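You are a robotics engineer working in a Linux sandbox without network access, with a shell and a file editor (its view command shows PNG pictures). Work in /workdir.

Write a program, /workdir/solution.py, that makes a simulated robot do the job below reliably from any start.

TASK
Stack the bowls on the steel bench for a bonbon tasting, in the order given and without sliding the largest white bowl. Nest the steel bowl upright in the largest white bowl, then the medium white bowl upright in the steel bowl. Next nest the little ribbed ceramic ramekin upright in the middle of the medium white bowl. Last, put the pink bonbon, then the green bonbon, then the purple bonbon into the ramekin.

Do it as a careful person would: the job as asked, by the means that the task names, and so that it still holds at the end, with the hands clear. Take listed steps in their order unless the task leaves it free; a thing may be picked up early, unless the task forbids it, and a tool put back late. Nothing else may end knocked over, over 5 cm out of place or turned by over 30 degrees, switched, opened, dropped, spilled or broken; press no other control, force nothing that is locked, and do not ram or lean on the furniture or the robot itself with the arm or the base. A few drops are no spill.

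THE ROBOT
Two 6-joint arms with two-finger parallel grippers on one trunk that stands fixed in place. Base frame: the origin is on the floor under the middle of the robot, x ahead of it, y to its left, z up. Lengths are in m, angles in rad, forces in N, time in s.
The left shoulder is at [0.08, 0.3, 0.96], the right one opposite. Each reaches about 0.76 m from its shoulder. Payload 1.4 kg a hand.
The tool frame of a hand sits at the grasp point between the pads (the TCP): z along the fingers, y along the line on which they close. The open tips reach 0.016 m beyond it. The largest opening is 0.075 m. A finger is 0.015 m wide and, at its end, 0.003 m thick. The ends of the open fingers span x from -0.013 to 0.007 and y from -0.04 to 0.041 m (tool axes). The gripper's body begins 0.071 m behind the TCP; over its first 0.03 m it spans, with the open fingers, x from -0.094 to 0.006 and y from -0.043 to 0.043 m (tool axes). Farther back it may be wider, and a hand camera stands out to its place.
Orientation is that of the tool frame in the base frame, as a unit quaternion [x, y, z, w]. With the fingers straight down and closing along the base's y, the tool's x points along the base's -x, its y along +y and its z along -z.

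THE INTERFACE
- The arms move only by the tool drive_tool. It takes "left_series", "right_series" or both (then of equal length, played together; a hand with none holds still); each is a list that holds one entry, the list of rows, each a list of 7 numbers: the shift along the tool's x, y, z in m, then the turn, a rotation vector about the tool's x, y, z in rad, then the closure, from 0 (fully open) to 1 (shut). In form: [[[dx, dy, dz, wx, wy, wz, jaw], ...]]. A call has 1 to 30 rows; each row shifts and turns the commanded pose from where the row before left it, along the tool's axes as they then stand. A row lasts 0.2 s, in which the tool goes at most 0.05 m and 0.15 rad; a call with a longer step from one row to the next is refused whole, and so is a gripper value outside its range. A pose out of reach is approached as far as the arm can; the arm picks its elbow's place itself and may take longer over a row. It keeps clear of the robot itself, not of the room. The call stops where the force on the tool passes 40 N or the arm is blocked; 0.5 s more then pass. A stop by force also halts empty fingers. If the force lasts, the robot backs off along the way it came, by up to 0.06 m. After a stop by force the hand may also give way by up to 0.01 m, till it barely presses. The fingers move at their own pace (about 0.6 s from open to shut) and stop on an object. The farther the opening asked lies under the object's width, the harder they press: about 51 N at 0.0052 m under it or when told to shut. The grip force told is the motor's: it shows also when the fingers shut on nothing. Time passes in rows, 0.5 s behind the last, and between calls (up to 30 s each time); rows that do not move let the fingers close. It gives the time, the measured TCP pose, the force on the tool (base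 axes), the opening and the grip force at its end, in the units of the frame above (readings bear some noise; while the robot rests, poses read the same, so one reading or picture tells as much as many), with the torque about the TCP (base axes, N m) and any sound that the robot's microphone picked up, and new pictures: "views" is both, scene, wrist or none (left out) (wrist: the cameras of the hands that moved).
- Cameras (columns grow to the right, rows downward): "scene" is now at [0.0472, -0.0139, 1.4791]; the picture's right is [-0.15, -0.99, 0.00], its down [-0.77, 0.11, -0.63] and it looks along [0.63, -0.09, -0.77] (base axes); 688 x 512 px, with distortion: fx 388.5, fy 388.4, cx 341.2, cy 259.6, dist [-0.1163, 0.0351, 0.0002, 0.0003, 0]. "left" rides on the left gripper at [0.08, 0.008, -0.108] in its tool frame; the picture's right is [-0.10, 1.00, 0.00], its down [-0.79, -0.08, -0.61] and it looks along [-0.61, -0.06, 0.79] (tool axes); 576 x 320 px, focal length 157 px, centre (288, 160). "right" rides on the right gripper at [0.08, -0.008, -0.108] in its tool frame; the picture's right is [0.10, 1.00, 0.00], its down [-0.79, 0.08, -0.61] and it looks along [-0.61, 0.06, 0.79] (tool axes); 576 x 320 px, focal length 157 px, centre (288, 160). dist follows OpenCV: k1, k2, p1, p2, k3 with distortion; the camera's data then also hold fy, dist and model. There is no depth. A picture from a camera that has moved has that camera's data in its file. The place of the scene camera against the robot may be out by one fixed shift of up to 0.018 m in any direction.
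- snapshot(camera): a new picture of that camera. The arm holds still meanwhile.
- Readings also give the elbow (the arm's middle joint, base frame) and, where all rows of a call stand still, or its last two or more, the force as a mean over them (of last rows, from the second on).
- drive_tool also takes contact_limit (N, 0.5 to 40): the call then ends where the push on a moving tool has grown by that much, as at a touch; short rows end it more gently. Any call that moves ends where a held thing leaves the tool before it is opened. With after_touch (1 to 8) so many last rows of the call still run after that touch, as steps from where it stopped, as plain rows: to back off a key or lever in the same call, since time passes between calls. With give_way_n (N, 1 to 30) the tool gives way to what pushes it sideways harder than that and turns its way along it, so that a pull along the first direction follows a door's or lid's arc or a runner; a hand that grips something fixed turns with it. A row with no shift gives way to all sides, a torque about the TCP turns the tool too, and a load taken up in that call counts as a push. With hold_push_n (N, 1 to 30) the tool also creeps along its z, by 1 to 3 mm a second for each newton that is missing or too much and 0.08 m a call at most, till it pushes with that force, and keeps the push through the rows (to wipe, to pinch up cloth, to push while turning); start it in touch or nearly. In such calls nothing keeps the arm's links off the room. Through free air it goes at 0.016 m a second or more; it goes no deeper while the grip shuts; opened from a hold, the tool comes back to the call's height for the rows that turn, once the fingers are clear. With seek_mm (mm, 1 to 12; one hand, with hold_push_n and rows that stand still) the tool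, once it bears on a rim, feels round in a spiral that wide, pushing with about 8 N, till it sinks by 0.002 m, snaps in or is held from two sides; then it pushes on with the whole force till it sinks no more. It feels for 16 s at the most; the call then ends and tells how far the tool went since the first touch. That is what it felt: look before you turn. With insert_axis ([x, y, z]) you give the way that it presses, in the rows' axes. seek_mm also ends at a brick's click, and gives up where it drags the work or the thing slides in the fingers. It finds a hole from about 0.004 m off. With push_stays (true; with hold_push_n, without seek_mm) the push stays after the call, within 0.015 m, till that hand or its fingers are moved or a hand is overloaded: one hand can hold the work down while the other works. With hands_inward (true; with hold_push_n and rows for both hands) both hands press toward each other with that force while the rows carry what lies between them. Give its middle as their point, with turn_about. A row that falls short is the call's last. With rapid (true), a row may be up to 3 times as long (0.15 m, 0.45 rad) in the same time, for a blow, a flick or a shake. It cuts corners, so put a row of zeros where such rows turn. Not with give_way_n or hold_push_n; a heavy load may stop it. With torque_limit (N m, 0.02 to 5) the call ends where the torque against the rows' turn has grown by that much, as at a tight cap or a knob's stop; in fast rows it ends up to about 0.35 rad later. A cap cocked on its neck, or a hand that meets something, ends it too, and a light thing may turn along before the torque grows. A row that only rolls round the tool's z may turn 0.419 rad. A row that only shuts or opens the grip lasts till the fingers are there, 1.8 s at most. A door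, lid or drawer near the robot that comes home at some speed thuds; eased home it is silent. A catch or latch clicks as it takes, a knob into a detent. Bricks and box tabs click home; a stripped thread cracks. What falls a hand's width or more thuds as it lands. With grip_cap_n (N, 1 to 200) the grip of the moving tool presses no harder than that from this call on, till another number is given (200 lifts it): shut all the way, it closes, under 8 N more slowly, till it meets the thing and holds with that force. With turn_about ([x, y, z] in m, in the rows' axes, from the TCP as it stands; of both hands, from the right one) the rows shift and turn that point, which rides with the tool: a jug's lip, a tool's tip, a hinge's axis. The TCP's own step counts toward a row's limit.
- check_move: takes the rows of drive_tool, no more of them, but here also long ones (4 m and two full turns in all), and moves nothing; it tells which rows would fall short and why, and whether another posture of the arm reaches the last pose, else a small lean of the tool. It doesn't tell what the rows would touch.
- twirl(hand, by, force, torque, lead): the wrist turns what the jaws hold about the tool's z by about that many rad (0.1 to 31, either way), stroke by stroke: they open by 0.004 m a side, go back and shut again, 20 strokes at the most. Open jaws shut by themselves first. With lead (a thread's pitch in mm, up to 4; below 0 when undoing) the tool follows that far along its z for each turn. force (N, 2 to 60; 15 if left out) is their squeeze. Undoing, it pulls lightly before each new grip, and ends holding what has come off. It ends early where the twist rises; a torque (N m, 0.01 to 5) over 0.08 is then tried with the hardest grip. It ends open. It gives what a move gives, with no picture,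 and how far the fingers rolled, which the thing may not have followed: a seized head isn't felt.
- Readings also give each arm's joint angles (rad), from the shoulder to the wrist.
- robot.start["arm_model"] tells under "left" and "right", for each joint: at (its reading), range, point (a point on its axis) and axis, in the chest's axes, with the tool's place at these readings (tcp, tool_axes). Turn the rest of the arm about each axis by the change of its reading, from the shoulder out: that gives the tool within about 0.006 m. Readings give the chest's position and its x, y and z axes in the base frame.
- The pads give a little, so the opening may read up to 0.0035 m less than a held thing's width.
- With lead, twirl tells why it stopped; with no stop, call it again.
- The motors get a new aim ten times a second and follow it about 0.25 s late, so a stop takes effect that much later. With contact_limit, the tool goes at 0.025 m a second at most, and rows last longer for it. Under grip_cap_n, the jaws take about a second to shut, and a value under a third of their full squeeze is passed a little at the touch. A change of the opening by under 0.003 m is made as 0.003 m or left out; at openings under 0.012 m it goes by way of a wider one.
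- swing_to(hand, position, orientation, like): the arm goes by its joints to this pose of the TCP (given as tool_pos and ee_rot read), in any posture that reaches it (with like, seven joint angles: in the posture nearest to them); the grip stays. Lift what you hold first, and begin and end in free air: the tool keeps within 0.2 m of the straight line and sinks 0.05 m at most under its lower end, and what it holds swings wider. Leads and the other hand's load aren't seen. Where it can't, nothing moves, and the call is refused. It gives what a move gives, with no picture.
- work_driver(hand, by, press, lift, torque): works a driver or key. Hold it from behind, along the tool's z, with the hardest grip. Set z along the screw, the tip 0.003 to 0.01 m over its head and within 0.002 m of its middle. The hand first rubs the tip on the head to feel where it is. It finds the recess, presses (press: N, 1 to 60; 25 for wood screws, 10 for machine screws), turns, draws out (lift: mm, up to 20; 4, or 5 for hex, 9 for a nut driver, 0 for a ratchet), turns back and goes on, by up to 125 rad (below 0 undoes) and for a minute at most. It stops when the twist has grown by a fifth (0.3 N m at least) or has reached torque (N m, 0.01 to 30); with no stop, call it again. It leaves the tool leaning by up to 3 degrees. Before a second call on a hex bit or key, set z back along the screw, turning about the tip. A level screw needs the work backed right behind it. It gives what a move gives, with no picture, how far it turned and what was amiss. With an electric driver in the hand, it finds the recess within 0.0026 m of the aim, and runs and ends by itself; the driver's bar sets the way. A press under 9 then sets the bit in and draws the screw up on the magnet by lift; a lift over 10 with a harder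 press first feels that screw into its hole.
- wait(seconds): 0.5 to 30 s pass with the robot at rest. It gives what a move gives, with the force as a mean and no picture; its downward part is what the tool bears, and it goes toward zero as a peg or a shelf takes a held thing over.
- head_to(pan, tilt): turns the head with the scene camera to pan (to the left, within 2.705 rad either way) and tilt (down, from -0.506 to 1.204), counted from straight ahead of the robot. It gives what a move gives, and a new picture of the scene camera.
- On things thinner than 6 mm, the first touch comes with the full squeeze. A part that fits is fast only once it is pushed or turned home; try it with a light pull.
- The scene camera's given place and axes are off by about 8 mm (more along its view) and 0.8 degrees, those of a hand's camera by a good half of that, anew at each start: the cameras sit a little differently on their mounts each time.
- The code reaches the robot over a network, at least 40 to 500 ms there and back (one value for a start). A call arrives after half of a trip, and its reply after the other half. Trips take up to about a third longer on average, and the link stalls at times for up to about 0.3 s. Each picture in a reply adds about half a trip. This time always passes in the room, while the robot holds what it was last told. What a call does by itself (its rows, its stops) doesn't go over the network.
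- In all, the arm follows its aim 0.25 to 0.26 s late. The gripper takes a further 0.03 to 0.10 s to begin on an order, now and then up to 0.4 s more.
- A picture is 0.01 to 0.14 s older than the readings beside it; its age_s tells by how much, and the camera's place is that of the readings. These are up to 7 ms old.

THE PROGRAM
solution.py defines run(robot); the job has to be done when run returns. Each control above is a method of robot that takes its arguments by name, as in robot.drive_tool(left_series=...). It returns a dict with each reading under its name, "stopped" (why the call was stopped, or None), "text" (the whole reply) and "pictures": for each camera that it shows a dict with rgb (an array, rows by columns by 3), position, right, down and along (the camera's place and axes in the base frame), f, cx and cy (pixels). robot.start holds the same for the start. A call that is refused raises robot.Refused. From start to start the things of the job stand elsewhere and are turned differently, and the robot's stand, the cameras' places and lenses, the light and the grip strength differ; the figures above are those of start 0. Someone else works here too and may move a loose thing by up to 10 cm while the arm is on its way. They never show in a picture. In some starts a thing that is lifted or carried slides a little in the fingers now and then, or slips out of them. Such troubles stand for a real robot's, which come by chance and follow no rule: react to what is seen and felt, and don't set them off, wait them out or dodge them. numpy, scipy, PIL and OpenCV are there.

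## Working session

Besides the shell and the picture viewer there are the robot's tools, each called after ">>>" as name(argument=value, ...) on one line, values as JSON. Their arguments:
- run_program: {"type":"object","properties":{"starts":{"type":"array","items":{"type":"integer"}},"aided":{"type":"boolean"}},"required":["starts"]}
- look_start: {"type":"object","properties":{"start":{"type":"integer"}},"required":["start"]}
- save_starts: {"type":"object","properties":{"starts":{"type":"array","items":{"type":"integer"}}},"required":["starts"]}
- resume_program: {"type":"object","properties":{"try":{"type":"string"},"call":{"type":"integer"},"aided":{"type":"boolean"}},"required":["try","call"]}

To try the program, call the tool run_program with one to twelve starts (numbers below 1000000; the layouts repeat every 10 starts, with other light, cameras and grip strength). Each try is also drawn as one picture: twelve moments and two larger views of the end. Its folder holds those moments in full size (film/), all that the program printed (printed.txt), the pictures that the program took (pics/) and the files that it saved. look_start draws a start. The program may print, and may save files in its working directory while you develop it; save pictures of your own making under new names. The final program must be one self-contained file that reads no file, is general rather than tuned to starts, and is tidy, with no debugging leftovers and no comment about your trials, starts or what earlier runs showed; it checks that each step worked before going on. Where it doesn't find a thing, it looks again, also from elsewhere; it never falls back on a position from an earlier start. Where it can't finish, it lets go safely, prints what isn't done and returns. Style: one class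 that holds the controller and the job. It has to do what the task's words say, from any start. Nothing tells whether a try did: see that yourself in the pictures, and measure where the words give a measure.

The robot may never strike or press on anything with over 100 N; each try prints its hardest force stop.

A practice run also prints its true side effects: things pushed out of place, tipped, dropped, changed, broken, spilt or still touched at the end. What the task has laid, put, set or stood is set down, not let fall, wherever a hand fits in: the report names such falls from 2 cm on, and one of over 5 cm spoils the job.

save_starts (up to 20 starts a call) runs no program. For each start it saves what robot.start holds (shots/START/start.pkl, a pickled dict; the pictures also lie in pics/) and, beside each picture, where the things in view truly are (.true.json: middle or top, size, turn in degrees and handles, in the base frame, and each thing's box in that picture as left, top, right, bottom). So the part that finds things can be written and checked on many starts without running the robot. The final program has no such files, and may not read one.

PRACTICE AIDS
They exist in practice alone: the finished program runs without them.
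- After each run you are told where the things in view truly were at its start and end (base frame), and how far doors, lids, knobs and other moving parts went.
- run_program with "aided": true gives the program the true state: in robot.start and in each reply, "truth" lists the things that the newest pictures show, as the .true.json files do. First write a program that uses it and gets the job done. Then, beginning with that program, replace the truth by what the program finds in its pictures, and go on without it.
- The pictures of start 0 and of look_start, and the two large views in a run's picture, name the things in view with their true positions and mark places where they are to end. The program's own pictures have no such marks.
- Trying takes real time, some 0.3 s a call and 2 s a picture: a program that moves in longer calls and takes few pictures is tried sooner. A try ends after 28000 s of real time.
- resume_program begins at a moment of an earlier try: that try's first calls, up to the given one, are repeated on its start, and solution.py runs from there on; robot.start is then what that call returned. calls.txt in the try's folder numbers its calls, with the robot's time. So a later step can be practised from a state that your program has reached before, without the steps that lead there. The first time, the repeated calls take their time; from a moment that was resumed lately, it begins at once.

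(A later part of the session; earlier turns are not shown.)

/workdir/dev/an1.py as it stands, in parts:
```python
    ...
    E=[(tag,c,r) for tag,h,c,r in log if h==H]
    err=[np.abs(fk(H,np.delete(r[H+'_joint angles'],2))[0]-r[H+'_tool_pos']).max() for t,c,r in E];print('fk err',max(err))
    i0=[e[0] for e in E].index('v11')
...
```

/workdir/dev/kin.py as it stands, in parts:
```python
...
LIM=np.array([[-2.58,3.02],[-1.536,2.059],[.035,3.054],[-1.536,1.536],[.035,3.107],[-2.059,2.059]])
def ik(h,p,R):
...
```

View /tmp/a.png

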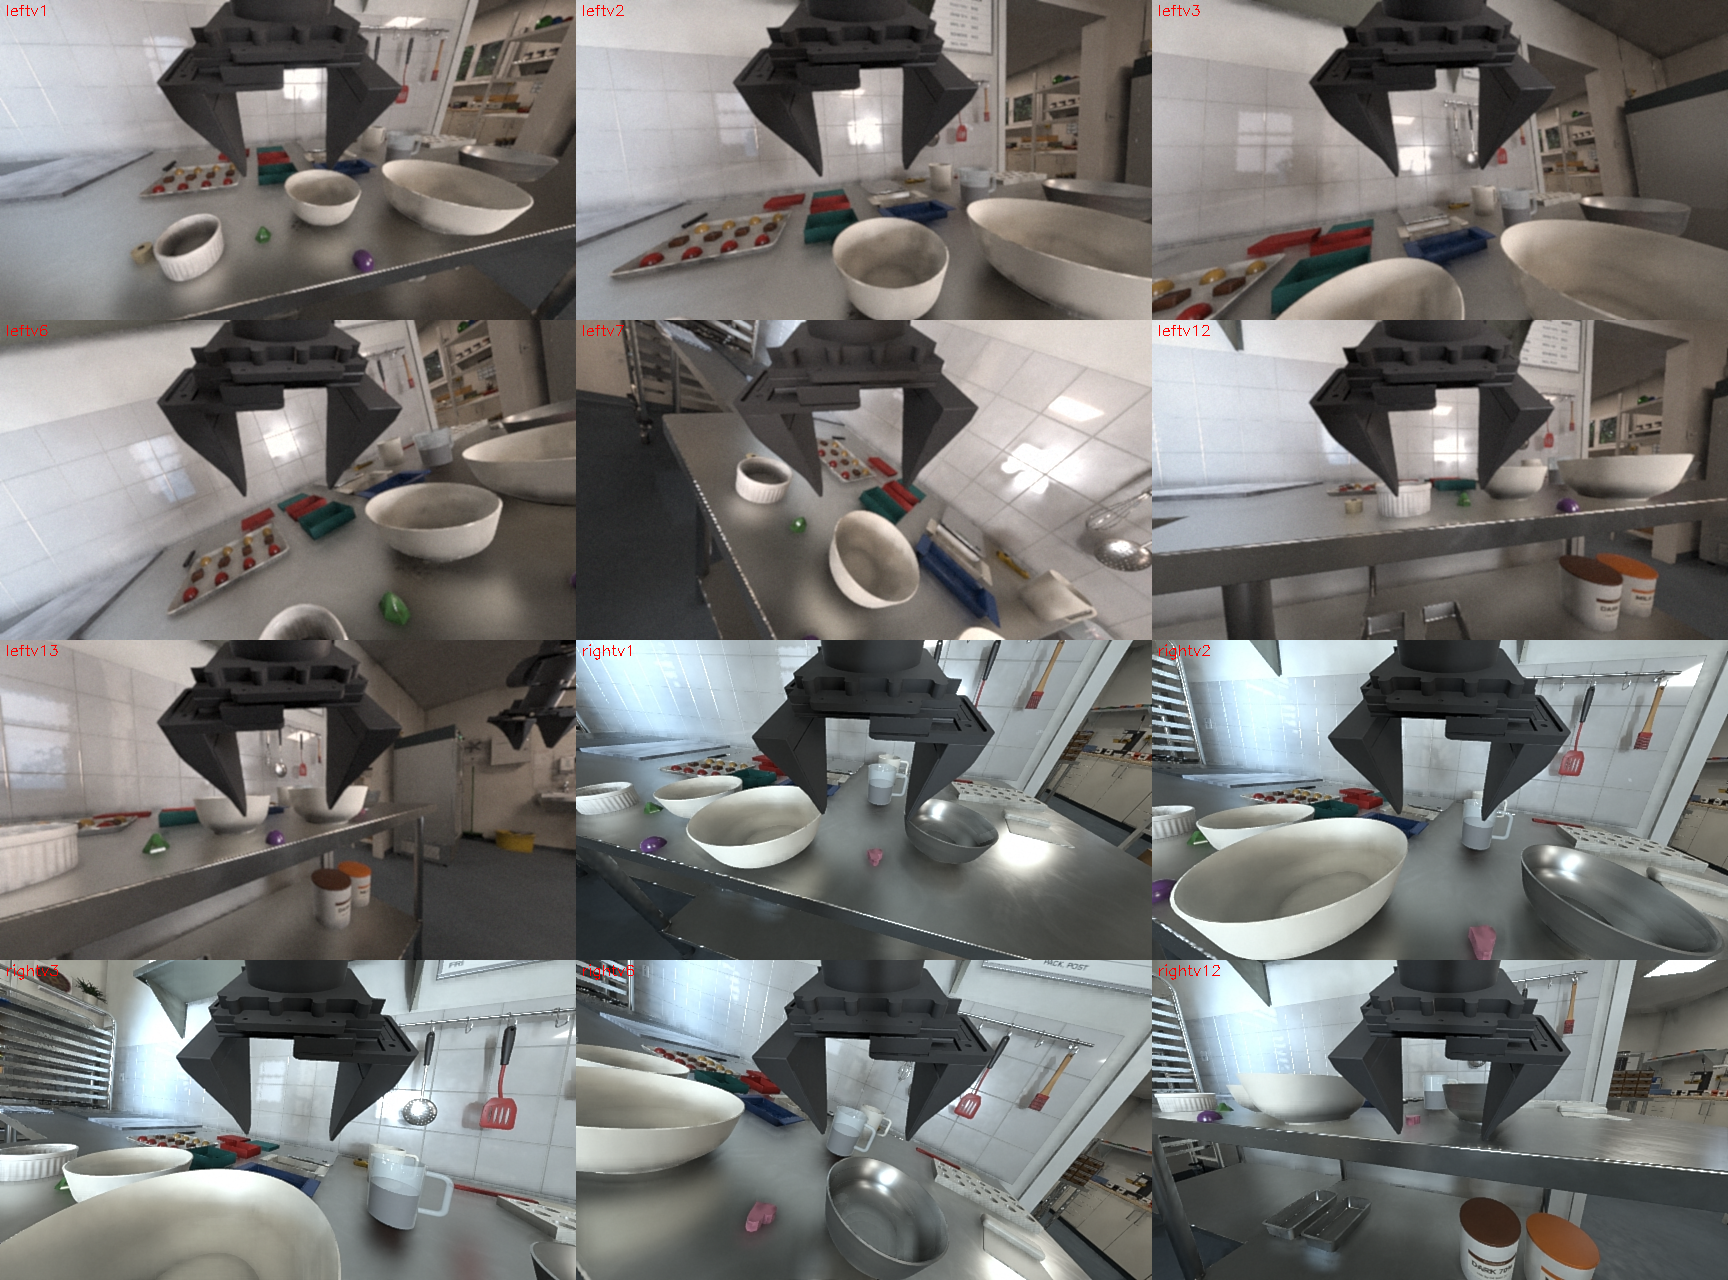

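```bash
cd /workdir/dev && cat > vis.py <<'EOF'
import numpy as np, cv2
from scipy.spatial.transform import Rotation as Rot
from scipy.ndimage import gaussian_filter1d, maximum_filter1d
def unit(v):
    v=np.asarray(v,float); return v/np.maximum(np.linalg.norm(v,axis=-1,keepdims=True),1e-12)
def rot(w): return cv2.Rodrigues(np.asarray(w,float))[0]
class View:
    def __init__(s,pic):
        s.rgb=pic['rgb'];s.pos=np.array(pic['position'],float)
        u,_,vt=np.linalg.svd(np.array([pic['right'],pic['down'],pic['along']],float).T);s.R=u@vt
        s.f=np.array([pic['f'],pic.get('fy',pic['f'])]);s.c=np.array([pic['cx'],pic['cy']]);s.k=np.array(pic.get('dist',np.zeros(5)),float)
        g=np.sqrt(s.rgb.astype(np.float32)+8)*16
        g=cv2.GaussianBlur(g,(0,0),.7)
        s.gx=cv2.Sobel(g,-1,1,0,ksize=3)/8;s.gy=cv2.Sobel(g,-1,0,1,ksize=3)/8
        s.h,s.w=g.shape[:2]
    def pix(s,P):
        z=np.maximum(P[...,2:],1e-3);x=P[...,:2]/z
        if s.k.any():
            r2=np.minimum((x*x).sum(-1,keepdims=True),3);x=x*(1+s.k[0]*r2+s.k[1]*r2*r2)
        return x*s.f+s.c
def outline(prof,eye,step=.005,zmin=.008):
    """prof: (r,z) from rim down. eye in bowl frame. returns points, tangents, is-rim flags"""
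    prof=np.asarray(prof);rho=np.hypot(*eye[:2]);t0=np.arctan2(eye[1],eye[0])
    d=prof[:-1]-prof[1:]
    k=(prof[:-1,0]+d[:,0]/d[:,1]*(eye[2]-prof[:-1,1]))/max(rho,1e-6)
    beta=np.arccos(np.clip(k,-1,1))
    pts=[]
    top=np.pi if eye[2]>prof[0,1]+.003 else beta[0]
    n=max(int(2*top*prof[0,0]/step),3);th=(np.arange(n)+.5)/n*2*top-top
    def P(th,r,z): return np.stack([r*np.cos(th+t0),r*np.sin(th+t0),z+0*th],-1)
    rim=P(th,prof[0,0],prof[0,1]);rt=P(th+1e-3,prof[0,0],prof[0,1])-rim
    poly=[]
    for i,b in enumerate(beta):
        if b<=0:
            poly.append((0,*prof[i]));break
        poly+= [(b,*prof[i]),(b,*prof[i+1])]
    else: poly.append((0,*prof[-1]))
    poly=np.array(poly);A=[rim];T=[rt];F=[np.abs(th)]
    if len(poly)>1:
        L=np.r_[0,np.cumsum(np.hypot(np.diff(poly[:,0])*poly[1:,1],np.hypot(np.diff(poly[:,1]),np.diff(poly[:,2]))))]
        u=np.arange(step/2,L[-1],step)
        for sg in (1,-1):
            a=[np.interp(u,L,poly[:,j]) for j in range(3)];b=[np.interp(u+1e-4,L,poly[:,j]) for j in range(3)]
            p=P(sg*a[0],a[1],a[2]);t=P(sg*b[0],b[1],b[2])-p;ok=p[:,2]>zmin
            A.append(p[ok]);T.append(t[ok]);F.append(-np.ones(ok.sum()))
    return np.vstack(A),unit(np.vstack(T)),np.concatenate(F)
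def inside(prof,P):
    prof=np.asarray(prof)
    return (P[...,2]<prof[0,1])&(P[...,2]>0)&(np.hypot(P[...,0],P[...,1])<np.interp(P[...,2],prof[::-1,1],prof[::-1,0]))
def scan(v,uv,n,w):
    k=np.arange(-w,w+.01,.5);m=(uv[:,None]+k[None,:,None]*n[:,None]).astype(np.float32)
    gx=cv2.remap(v.gx,m[...,0],m[...,1],cv2.INTER_CUBIC);gy=cv2.remap(v.gy,m[...,0],m[...,1],cv2.INTER_CUBIC)
    gn=np.sqrt(((gx*n[:,None,None,0]+gy*n[:,None,None,1])**2).mean(-1));gt=np.sqrt(((gx*n[:,None,None,1]-gy*n[:,None,None,0])**2).mean(-1))
    return k,np.maximum(gn-1.5*gt,0),gn
EOF
cat > prof.py <<'EOF'
import pickle,sys,numpy as np,cv2
from vis import *
from scipy.optimize import least_squares
np.set_printoptions(precision=4,suppress=True,linewidth=200)
log=pickle.load(open('../runs/003_start3/log.pkl','rb'))
C={'large':(.584,-.062),'steel':(.675,-.392),'medium':(.64,.16),'ramekin':(.587,.397)}
RH={'large':(.1,.086),'steel':(.085,.076),'medium':(.075,.071),'ramekin':(.045,.046)}
ZF=np.array([1,.75,.5,.35,.2,.08])
def mk(n,rf): return np.c_[np.array(rf)*RH[n][0],ZF*RH[n][1]]
PROF={n:mk(n,[1,.96,.9,.83,.72,.55]) for n in C};PROF['ramekin']=mk('ramekin',[1,.99,.98,.97,.96,.95])
def pose(v,x): return rot(x[3:6])@v.R, v.pos+x[:3]
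def pts(v,x,step=.004):
    R,e=pose(v,x);out=[]
    dark=cv2.blur(v.rgb.max(-1),(3,3))
    for n in C:
        c=np.array([*C[n],.9]);p,t,f=outline(PROF[n],e-c,step);P=p+c
        Pc=(P-e)@R;uv=v.pix(Pc);tt=unit(v.pix((P+t*1e-3-e)@R)-uv);nn=np.c_[tt[:,1],-tt[:,0]]
        ok=(Pc[:,2]>.03)&(uv[:,0]>3)&(uv[:,0]<v.w-4)&(uv[:,1]>3)&(uv[:,1]<v.h-4)
        if v.w==576: ok&=~((uv[:,1]>138)&(np.abs(uv[:,0]-288)<45+np.minimum((uv[:,1]-138)*1.1,85)))
        for m in C:
            if m!=n:
                Q=P[:,None]+np.linspace(0,1,60)[None,:,None]*(e-P)[:,None]-[*C[m],.9]
                ok&=~inside(PROF[m],Q).any(1)
        out.append((n,P[ok],uv[ok],nn[ok],f[ok]))
    return out
def fitcam(v,x,sig,rng,ws=(24,8,4)):
    x0=x.copy()
    for w in ws:
        o=pts(v,x);P,uv,n=[np.vstack([a[i] for a in o]) for i in (1,2,3)]
        k,S,_=scan(v,uv,n,w);S=S/(S+4)
        def pr(y): R,e=pose(v,y);return v.pix((P-e)@R)
        J=np.stack([((pr(x+d*1e-4)-uv)*n).sum(1)/1e-4 for d in np.eye(6)],1)
        cov=np.linalg.inv(np.diag(1/sig**2)+J.T@J/len(J)/(w/3)**2*6);mu=np.zeros(6)
        for b in np.geomspace(w/5,.5,10):
            Sb=gaussian_filter1d(S,b*2,axis=1,mode='constant');Sb[:,0]=Sb[:,-1]=0
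            D=rng.multivariate_normal(mu,cov,3000);idx=np.clip(np.rint((D@J.T+w)*2).astype(int),0,len(k)-1)
            sc=Sb[np.arange(len(J)),idx].sum(1)-.5*(((D+x-x0)/sig)**2).sum(1)
            el=D[np.argsort(-sc)[:100]];mu=el.mean(0);cov=np.cov(el.T)*1.5
        x=x+mu
    return x
def draw(v,x,z=2):
    im=cv2.resize(v.rgb[:,:,::-1],None,fx=z,fy=z,interpolation=cv2.INTER_CUBIC)
    for n,P,uv,nn,f in pts(v,x):
        for a in uv: im[int(round((a[1]+.5)*z-.5)),int(round((a[0]+.5)*z-.5))]=(0,0,255)
    return im
if __name__=='__main__':
    rng=np.random.default_rng(0);res=[]
    for tag,h,c,r in log:
        if h and h in r.get('pictures',{}) and tag not in('v4','v5'):
            v=View(r['pictures'][h]);x=fitcam(v,np.zeros(6),np.array([.012]*3+[.05]*3),rng)
            R,e=pose(v,x);tcp=e+rot(x[3:])@(np.array(r[h+'_tool_pos'])-v.pos)
            print(h,tag.ljust(4),'cam',(x[:3]*1e3).round(1),'tcp',((tcp-r[h+'_tool_pos'])*1e3).round(1),'rot world',np.degrees(x[3:]).round(1),'rot tool',np.degrees(Rot.from_quat(r[h+'_ee_rot']).inv().apply(x[3:])).round(1))
            res.append((tag,h,r,x))
    pickle.dump(res,open('/tmp/res.pkl','wb'))
    ims=[draw(View(r['pictures'][h]),x)[:340][::-1,::-1] for tag,h,r,x in res if tag in('v1','v2','v6')]
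    cv2.imwrite('/tmp/a.png',np.vstack([a for a in ims[:5]]))
EOF
time python3 prof.py
```

```text
left v0   cam [-9.4 -0.2 -6.8] tcp [-6.3  0.1  1. ] rot world [-0.9 -3.5  0.5] rot tool [ 0.5 -3.5 -0.8]
left v1   cam [-8.5 -0.5 -5.8] tcp [-5.4  0.   1.4] rot world [-1.1 -3.2  0.7] rot tool [ 0.3 -3.3 -1. ]
left v2   cam [-5.8  0.2 -5. ] tcp [-4.9  0.4  2.6] rot world [-1.3 -3.   0.3] rot tool [ 0.3 -3.2 -0.7]
left v3   cam [-1.7 -1.4 -0.9] tcp [-2.  -1.4  4.6] rot world [-1.6 -1.9 -0.1] rot tool [ 0.6 -2.3 -0.6]
left v6   cam [-8.7 -0.4 -4.7] tcp [-7.3 -0.6  4.1] rot world [-0.7 -3.7  0. ] rot tool [-0.9 -3.6 -0.8]
left v7   cam [-11.2  -1.4 -14.2] tcp [-8.7 -0.6 -9. ] rot world [-0.8 -3.   0.8] rot tool [ 2.5 -1.8 -0.8]
left v8   cam [-9.2 -3.5  1.6] tcp [-3.7 -4.3  5.4] rot world [-0.3 -3.2 -0.4] rot tool [3.2 0.4 0.5]
left v9   cam [-15.8  -1.6 -23.5] tcp [-15.4  -0.8 -22.2] rot world [-0.6 -0.6  0.6] rot tool [ 0.4 -0.6 -0.8]
left v10  cam [  4.1  -6.1 -24. ] tcp [  5.6 -10.  -13.9] rot world [-1.7 -4.1 -1.3] rot tool [ 1.3 -4.4  0.7]
left v11  cam [-10.6   1.4  -9.1] tcp [-8.7  2.1 -5.9] rot world [-0.6 -1.4  0.7] rot tool [ 0.1 -1.5 -0.7]
left v12  cam [-2.8  1.7 -1.5] tcp [-2.1  1.6  5.1] rot world [-0.1 -2.8 -0. ] rot tool [-0.1 -2.8  0.3]
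left v13  cam [-2.7 -0.1 -5.7] tcp [-1.9 -0.1  2.6] rot world [-1.4 -3.4  0.1] rot tool [-0.4 -3.6  0.5]
left v14  cam [-10.5  -2.   -8. ] tcp [-7.5 -1.   0.7] rot world [-0.8 -3.9  0.7] rot tool [-0.9 -3.9  0.1]
right v0   cam [-4.1  2.  -0.4] tcp [-8.   1.9 -8.7] rot world [-2.1  3.8  1. ] rot tool [ 1.4  3.8 -1.9]
right v1   cam [-2.   0.5 -1.8] tcp [ -6.   -0.1 -10.2] rot world [-2.7  3.6  1. ] rot tool [ 1.5  3.8 -2. ]
right v2   cam [19.9 10.3 -4.7] tcp [ 20.9  -0.3 -11.3] rot world [ 0.7  3.1 -4.8] rot tool [2.6 2.9 4.3]
right v3   cam [ 4.6  3.7 -6.8] tcp [3.3 5.4 2.9] rot world [-1.7 -5.2  0.7] rot tool [ 1.3 -4.3 -3.1]
right v6   cam [ 0.9  3.8 -2.2] tcp [ -2.1   4.6 -13.7] rot world [-2.   4.7  0.9] rot tool [-0.9  4.6 -2.3]
right v7   cam [3.3 0.2 6.5] tcp [ 1.5 -0.2  4. ] rot world [-2.7  2.4  1.4] rot tool [ 3.   0.6 -2.4]
right v8   cam [  2.8   4.4 -15.9] tcp [ -2.7   1.7 -17.9] rot world [-1.8  3.5  0.2] rot tool [ 3.6 -1.4 -0.8]
right v9   cam [3.3 0.  5.3] tcp [2.4 0.1 3. ] rot world [-2.9  1.1  1.1] rot tool [ 2.1  0.8 -2.4]
right v10  cam [  6.5 -15.7 -21.6] tcp [  5.  -17.6 -30. ] rot world [ 1.1  4.2 -1.2] rot tool [-0.8  3.8  2.3]
right v11  cam [2.5 1.4 3.6] tcp [-1.5  3.6 -2.7] rot world [-1.   2.9  1.6] rot tool [-0.1  3.1 -1.6]
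right v12  cam [-0.5  4.3 -2.7] tcp [ -2.7   5.8 -13.3] rot world [-1.1  4.4  0.8] rot tool [-0.1  4.6 -0.7]
right v13  cam [13.6 -2.3  1.3] tcp [12.2 -1.8 -5. ] rot world [0.3 3.6 0.2] rot tool [-1.5  2.9  1.6]
right v14  cam [-3.4  5.  -1.5] tcp [ -6.9   5.2 -10.7] rot world [-2.4  3.4  1. ] rot tool [ 0.2  4.1 -1.1]
real	0m10.881s
user	0m20.046s
sys	0m0.374s
```

View /tmp/a.png

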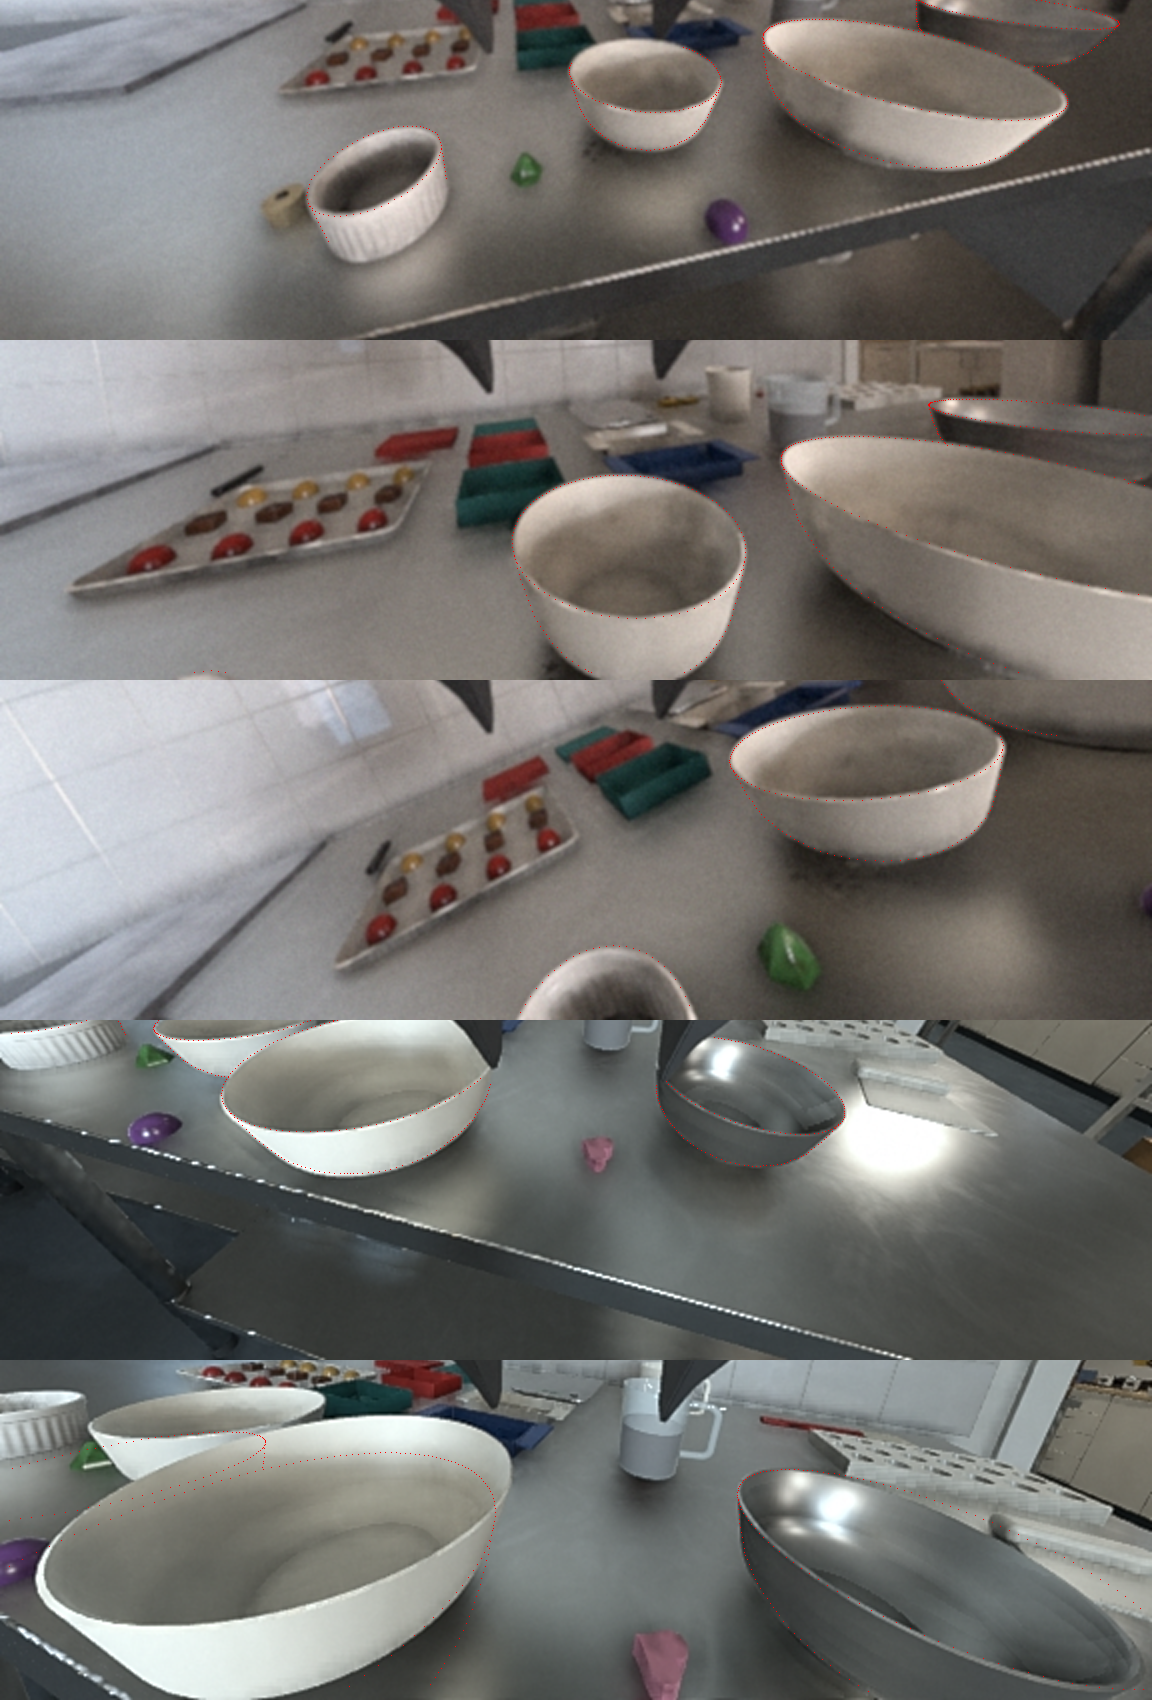

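```bash
cd /workdir/dev && cat > prof2.py <<'EOF'
from prof import *
import prof,kin
rng=np.random.default_rng(0)
items=[]
for tag,h,c,r in log:
    if h and h in r.get('pictures',{}) and tag not in('v4','v5'):
        v=View(r['pictures'][h])
        x=np.array([-.007,0,-.005,*np.radians([-1,-3.3,.5])]) if h=='left' else np.array([-.001,.002,0,*np.radians([-2.2,4,1])])
        x=fitcam(v,x,np.array([.005]*3+[.015]*3),rng,ws=(10,4))
        items.append([tag,h,r,v,x])
def edges(v,uv,n,w=3):
    k,S,g=scan(v,uv,n,w);j=np.argmax((S*np.exp(-(k/2.5)**2))[:,1:-1],1)+1;i=np.arange(len(j))
    for _ in range(2): j=np.clip(j+(g[i,j+1]>g[i,j])-1*(g[i,j-1]>np.maximum(g[i,j],g[i,j+1])),1,len(k)-2)
    a,b,c=g[i,j-1],g[i,j],g[i,j+1];d=k[j]+.25*np.clip((a-c)/np.minimum(a-2*b+c,-1e-6),-2,2)
    return d,S[i,j]/(S[i,j]+4)*(b>=a)*(b>=c)
names=list(C)
for it in range(5):
    rows=[];rhs=[];NP=len(items)*6+4*9;info=[]
    for ii,(tag,h,r,v,x) in enumerate(items):
        R,e=pose(v,x)
        for n,P,uv,nn,f in pts(v,x,.003):
            if len(P)<3: continue
            d,w=edges(v,uv,nn);w=w/(1+(d/.8)**2)
            def g(dx,dP): R,e=pose(v,x+dx);return ((v.pix((P+dP-e)@R)-uv)*nn).sum(1)/1e-5
            J=np.zeros((len(P),NP))
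            for j in range(6): J[:,ii*6+j]=g(np.eye(6)[j]*1e-5,0)
            er=unit((P-[*C[n],0])*[1,1,0]);gr=g(np.zeros(6),er*1e-5);b=len(items)*6+names.index(n)*9;z=P[:,2]-.9
            for j in range(6): J[:,b+j]=gr*np.interp(z,PROF[n][::-1,1],np.eye(6)[j][::-1])*(f<0 if j else 1)
            J[:,b+6]=g(np.zeros(6),np.array([0,0,1e-5]))*(f>=0)
            J[:,b+7]=g(np.zeros(6),np.array([1e-5,0,0]));J[:,b+8]=g(np.zeros(6),np.array([0,1e-5,0]))
            rows.append(J*np.sqrt(w)[:,None]);rhs.append(d*np.sqrt(w))
    A=np.vstack(rows);y=np.concatenate(rhs)
    pr=np.r_[np.tile([.01]*3+[.03]*3,len(items)),np.tile([.002]*7+[.00003]*2,4)]
    s=np.linalg.solve(A.T@A/.5**2+np.diag(1/pr**2),A.T@y/.5**2)
    for ii in range(len(items)): items[ii][4]=items[ii][4]+s[ii*6:ii*6+6]
    for k,n in enumerate(names):
        b=len(items)*6+k*9;PROF[n][:,0]+=s[b:b+6];PROF[n][0,1]+=s[b+6];C[n]=tuple(C[n]+s[b+7:b+9])
    print('rms',np.sqrt((y**2).mean()))
for n in names: print(n,np.array(C[n]),(PROF[n]*1e3).round(1).tolist())
# joint-offset model
for H in ('left','right'):
    I=[a for a in items if a[1]==H]
    def res(b,show=False):
        out=[]
        for tag,h,r,v,x in I:
            q=np.delete(r[h+'_joint angles'],2);p0,R0=kin.fk(h,q)
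            cl=R0.T@(v.pos-p0);Rl=R0.T@v.R
            p,R=kin.fk(h,q+b[:6]);Rt,et=pose(v,x)
            dr=Rot.from_matrix(Rt@(R@rot(b[9:12])@Rl).T).as_rotvec();dp=et-(p+R@(cl+b[6:9]))
            dt=dp+np.cross(dr,p-et)
            out+=[*dt/.002,*dr/.008]
            if show: print('  ',tag.ljust(4),'tcp',(dt*1e3).round(1),'rot',np.degrees(dr).round(1),'q',q.round(2))
        return np.r_[out,b[:6]/.05,b[6:9]/.003,b[9:12]/.005]
    b=least_squares(res,np.zeros(12),loss='soft_l1').x
    print(H,'offsets deg',np.degrees(b[:6]).round(2),'mount',(b[6:9]*1e3).round(1),np.degrees(b[9:]).round(2));res(b,True)
EOF
time python3 prof2.py
```

```text
rms 0.34214168870486533
rms 0.30415372142612174
rms 0.29113074731426697
rms 0.2865619069272801
rms 0.28431666768257796
large [ 0.5839 -0.0619] [[99.2, 86.8], [95.3, 64.5], [89.5, 43.0], [84.6, 30.1], [73.5, 17.2], [60.7, 6.9]]
steel [ 0.675 -0.392] [[85.0, 74.4], [80.4, 57.0], [75.8, 38.0], [71.6, 26.6], [62.2, 15.2], [46.2, 6.1]]
medium [0.6402 0.1599] [[74.7, 72.6], [71.9, 53.2], [67.5, 35.5], [63.6, 24.8], [54.6, 14.2], [40.0, 5.7]]
ramekin [0.5869 0.397 ] [[43.1, 48.7], [44.6, 34.5], [43.5, 23.0], [43.6, 16.1], [43.3, 9.2], [42.8, 3.7]]
left offsets deg [ 0.09 -1.99  1.79 -2.1  -0.47  0.71] mount [6.9 1.2 1.2] [-0.23 -0.43 -0.02]
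   v0   tcp [-0.1 -0.5  0.4] rot [-0.1 -0.5  0.1] q [-0.01  0.29  0.95  1.38  1.57 -0.  ]
   v1   tcp [-0.1 -0.1 -1.5] rot [-0.1 -0.4  0.2] q [ 0.1   0.44  0.9   1.28  1.56 -0.  ]
   v2   tcp [-2.  -0.  -0.9] rot [ 0.2 -0.2  0.3] q [0.19 0.53 0.88 0.94 1.57 0.  ]
   v3   tcp [ 0.1 -1.9 -2.2] rot [ 0.3  0.2 -0.1] q [0.34 0.66 0.79 0.73 1.57 0.  ]
   v6   tcp [-3.4 -0.3 -1. ] rot [ 0.1 -0.1 -0.1] q [-0.05  0.6   0.8   0.95  1.6  -0.4 ]
   v7   tcp [ -3.7   5.5 -13.1] rot [0.  0.1 0.1] q [0.11 0.59 0.7  1.25 1.52 0.97]
   v8   tcp [-4.   5.2 -6.6] rot [-0.6 -2.4 -0.1] q [0.1  0.41 1.04 1.09 1.51 1.66]
   v9   tcp [-2.6 -8.   3.3] rot [-0.6  2.3  1.5] q [0.21 0.41 0.89 1.19 1.56 0.46]
   v10  tcp [  7.2  -0.3 -15.7] rot [-0.1 -1.7 -1. ] q [0.3  0.75 0.31 1.45 1.6  0.04]
   v11  tcp [-4.9  1.  -7.5] rot [-0.3  1.   0.2] q [-0.22  0.38  1.03  1.34  1.37 -0.3 ]
   v12  tcp [0.4 1.5 5.7] rot [ 0.3 -0.3 -0.1] q [-0.27  0.01  2.08  0.32  1.24 -0.26]
   v13  tcp [ 1.6 -1.5  4.7] rot [ 0.2 -0.7  0. ] q [ 0.19 -0.09  2.14  0.31  1.25 -0.24]
   v14  tcp [-1.1 -2.4  2.7] rot [ 0.2 -0.7  0.2] q [-0.02  0.08  1.34  1.14  1.28 -0.31]
right offsets deg [ 0.6   2.35 -2.03  3.63  1.62 -1.6 ] mount [-1.   1.8  0.3] [-0.39  0.22 -0.04]
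   v0   tcp [-1.1  0.3  1. ] rot [ 0.1  0.2 -0.4] q [-0.    0.28  0.96  1.38  1.57  0.01]
   v1   tcp [ 1.  -2.3  2.5] rot [-0.2  0.3 -0.3] q [0.11 0.44 0.9  1.27 1.57 0.01]
   v2   tcp [ 0.9 -3.8  0.3] rot [-0.5  0.7 -0. ] q [0.19 0.53 0.9  0.93 1.57 0.  ]
   v3   tcp [  6.8 -10.9   0.1] rot [0.1 1.8 0.2] q [0.34 0.67 0.77 0.73 1.57 0.01]
   v6   tcp [1.8 1.7 2.7] rot [0.2 0.4 0.1] q [-0.05  0.59  0.8   0.94  1.59 -0.4 ]
   v7   tcp [ 7.4 -0.4 16.8] rot [-0.1 -1.1 -0.2] q [0.11 0.61 0.67 1.28 1.53 0.97]
   v8   tcp [1.3 7.  2.3] rot [-2.2  0.1  0.1] q [0.1  0.42 1.04 1.09 1.51 1.65]
   v9   tcp [-4.2  0.1 -2.2] rot [0.1 0.3 0.6] q [0.22 0.45 0.86 1.24 1.57 0.47]
   v10  tcp [-0.2  3.  -2.9] rot [ 0.6 -1.1  1.2] q [0.3  0.72 0.31 1.37 1.6  0.03]
   v11  tcp [3.3 2.  7.4] rot [ 0.1 -1.2 -0.1] q [-0.22  0.38  0.99  1.34  1.36 -0.31]
   v12  tcp [-2.5  1.5 -3. ] rot [ 0.3  1.2 -0.4] q [-0.26  0.02  2.08  0.3   1.24 -0.26]
   v13  tcp [ 7.4 -6.7 -7. ] rot [-0.3 -0.1  0. ] q [ 0.18 -0.08  2.15  0.3   1.25 -0.24]
   v14  tcp [-1.1  1.8 -0.6] rot [-0.1 -0.1 -0.1] q [-0.02  0.08  1.34  1.13  1.27 -0.31]
real	0m9.424s
user	0m15.852s
sys	0m0.357s
```

```bash
cd /workdir/dev && cat > study.py <<'EOF'
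import numpy as np
from kin import *
np.set_printoptions(precision=3,suppress=True,linewidth=200)
PROF={'large':[[100,86],[90,43],[84.6,30],[73.5,17],[55,5],[55,0]],'steel':[[85,76],[76,38],[71.6,26.6],[62,15],[46,5],[46,0]],'medium':[[75,71],[67.5,35.5],[63.6,25],[54.6,14],[40,5],[40,0]],'ramekin':[[45,46],[44,20],[43,0]]}
PROF={k:np.array(v)/1e3 for k,v in PROF.items()}
def hand(open_,s):
    P=[];h=open_/2
    for z in (.016,.008,0,-.008,-.016,-.025,-.035,-.045,-.057,-.069):
        t=.003+(.016-z)*.21;top=np.interp(-z,[-.016,.035,.055,.07],[-.013,-.05,-.085,-.09])
        for x in (.007,(top+.007)/2,top):
            for y in (h,h+t,-h,-h-t): P.append((x,y,z,0))
    for z in (-.075,-.1):
        for x in (.006,-.044,-.094):
            for y in np.linspace(-.043,.043,5): P.append((x,y,z,0))
    for z in (-.11,-.14,-.17): P.append((-.044,0,z,.03))
    for u in np.linspace(0,.85,7): P.append((*(np.array([-.015,0,-.125])*(1-u)+u*np.array([.087,.009*s,-.117])),.006))
    P.append((.087,.009*s,-.117,.02))
    return np.array(P)
def shell(P,name,c):
    pr=np.vstack([PROF[name],[0,0]]);q=np.stack([np.hypot(P[...,0]-c[0],P[...,1]-c[1]),P[...,2]-c[2]],-1)
    a=pr[:-1]-[.002,0];d=pr[1:]-pr[:-1];u=np.clip(((q[...,None,:]-a)*d).sum(-1)/(d*d).sum(-1),0,1)
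    return np.linalg.norm(q[...,None,:]-a-u[...,None]*d,axis=-1).min(-1)-.002
def grasp(name,c,phi,psi,sg,depth):
    pr=PROF[name];al=np.arctan2(*(pr[0]-pr[1]))
    er=np.stack([np.cos(phi),np.sin(phi),0*phi],-1);t=np.stack([-np.sin(phi),np.cos(phi),0*phi],-1);ez=np.array([0,0,1.])
    n=np.cos(al)*er-np.sin(al)*ez;d=-np.sin(al)*er-np.cos(al)*ez
    z=np.cos(psi)[...,None]*d+np.sin(psi)[...,None]*t;y=sg[...,None]*n;x=np.cross(y,z)
    return c+er*(pr[0,0]-.002)+ez*pr[0,1]+depth*d,np.stack([x,y,z],-1)
phi,psi,sg=[a.ravel() for a in np.meshgrid(np.radians(np.arange(0,360,3)),np.radians(np.arange(-75,76,2.5)),[1.,-1.])]
def ok(q,m=.08): return (q[:,2]>EO+.35)&(q>LIM[:,0]+m).all(1)&(q<LIM[:,1]-m).all(1)
if __name__=='__main__':
  for name,base,others,depth in (('steel',.008,[('large',0)],.002),('medium',.013,[('large',0),('steel',.008)],.002),('ramekin',.025,[('large',0),('steel',.008),('medium',.013)],.004)):
    for D in (.58,.62,.66,.68,.70,.72,.74,.76):
        c=np.array([.06+D,.3,.9]);p,R=grasp(name,c+[0,0,base],phi,psi,sg,depth)
        back={'steel':.035,'medium':.04,'ramekin':.025}[name]
        f=ok(ik('left',p,R));f2=f&ok(ik('left',p+[-back,0,.096-base],R),.03)
        H=hand(.012,1);H=H[H[:,2]<-.01] if name!='ramekin' else H
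        if name!='ramekin': H=H[H[:,2]<-.03]
        out=f'{name} D={D}'
        for ff in (f,f2):
            i=np.where(ff)[0]
            if not len(i): out+=' | none';continue
            W=p[i,None]+np.einsum('nij,kj->nki',R[i],H[:,:3])
            cl=np.min([(shell(W,o,c+[0,0,b])-H[:,3]).min(1) for o,b in others],0);cb=(W[...,2]-H[:,3]-.9-base).min(1)
            good=(cl>.002)&(cb>.005)
            if not good.any(): out+=' | collide %.3f'%cl.max();continue
            j=i[good][np.argmin(np.abs(psi[i][good]))];k=np.where(i==j)[0][0]
            out+=f' | psi {np.degrees(psi[j]):5.1f} (max {np.degrees(np.abs(psi[i][good]).max()):.0f}) phi {np.degrees(phi[j]):3.0f} roll {np.degrees(ik("left",p[j],R[j])[5]):4.0f} cl {cl[k]:.3f}'
        print(out)
EOF
python3 study.py
```

```text
steel D=0.58 | psi   0.0 (max 63) phi 159 roll -111 cl 0.026 | psi -10.0 (max 63) phi 156 roll -111 cl 0.021
steel D=0.62 | psi -10.0 (max 63) phi 156 roll -111 cl 0.021 | psi -20.0 (max 63) phi 153 roll -113 cl 0.011
steel D=0.66 | psi -42.5 (max 63) phi 129 roll   34 cl 0.013 | psi -47.5 (max 63) phi 126 roll   31 cl 0.011
steel D=0.68 | psi -50.0 (max 63) phi 120 roll   26 cl 0.009 | psi -52.5 (max 63) phi 123 roll   28 cl 0.008
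steel D=0.7 | psi -55.0 (max 63) phi 120 roll   25 cl 0.007 | psi -57.5 (max 63) phi 120 roll   25 cl 0.005
steel D=0.72 | psi -60.0 (max 63) phi 120 roll   25 cl 0.004 | psi -62.5 (max 63) phi 117 roll   22 cl 0.002
steel D=0.74 | collide 0.000 | collide 0.000
steel D=0.76 | collide -0.001 | collide -0.001
medium D=0.58 | psi   0.0 (max 58) phi 159 roll -110 cl 0.024 | psi -12.5 (max 58) phi 156 roll -110 cl 0.016
medium D=0.62 | psi -15.0 (max 58) phi 153 roll -113 cl 0.013 | psi -22.5 (max 58) phi 153 roll -112 cl 0.006
medium D=0.66 | psi -45.0 (max 58) phi 129 roll   34 cl 0.010 | psi -47.5 (max 58) phi 126 roll   31 cl 0.008
medium D=0.68 | psi -52.5 (max 58) phi 114 roll   21 cl 0.006 | psi -52.5 (max 58) phi 120 roll   25 cl 0.006
medium D=0.7 | psi -57.5 (max 58) phi 114 roll   20 cl 0.003 | psi -57.5 (max 58) phi 117 roll   23 cl 0.003
medium D=0.72 | collide 0.001 | collide 0.001
medium D=0.74 | collide 0.000 | collide 0.000
medium D=0.76 | none | none
ramekin D=0.58 | psi -35.0 (max 42) phi  99 roll    5 cl 0.006 | psi -37.5 (max 42) phi 108 roll   13 cl 0.005
ramekin D=0.62 | psi -42.5 (max 42) phi 108 roll   13 cl 0.003 | collide 0.001
ramekin D=0.66 | collide -0.000 | collide -0.001
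ramekin D=0.68 | collide -0.001 | collide -0.001
ramekin D=0.7 | collide -0.001 | collide -0.001
ramekin D=0.72 | collide -0.001 | collide -0.001
ramekin D=0.74 | collide -0.001 | collide -0.001
ramekin D=0.76 | none | none
```

```bash
cd /workdir/dev && cat >> prof2.py <<'EOF'
ims=[]
for tag,h,r,v,x in items:
    if tag in('v7','v8','v9'):
        ims.append(cv2.resize(draw(v,x,1.5),None,fx=1,fy=1));print(h,tag,r['pictures'][h]['age_s'],(x[:3]*1e3).round(1),np.degrees(x[3:]).round(1))
cv2.imwrite('/tmp/a.png',np.hstack([np.vstack(ims[:3]),np.vstack(ims[3:])]))
EOF
python3 prof2.py | tail -6
```

```text
left v7 0.047 [-9.6 -1.1 -8.9] [-0.6 -2.2  0.6]
left v8 0.03 [-12.5  -1.5  -1.2] [-1.3 -4.3  0.4]
left v9 0.03 [ -7.7 -14.3   8.4] [-1.6 -0.1  2. ]
right v7 0.042 [5.1 0.7 4.3] [-2.4  2.4  1.2]
right v8 0.024 [  3.3  12.7 -15.4] [-4.6  3.3  1.3]
right v9 0.025 [-4.7 -1.6 -6.9] [-2.6  3.8  2. ]
```

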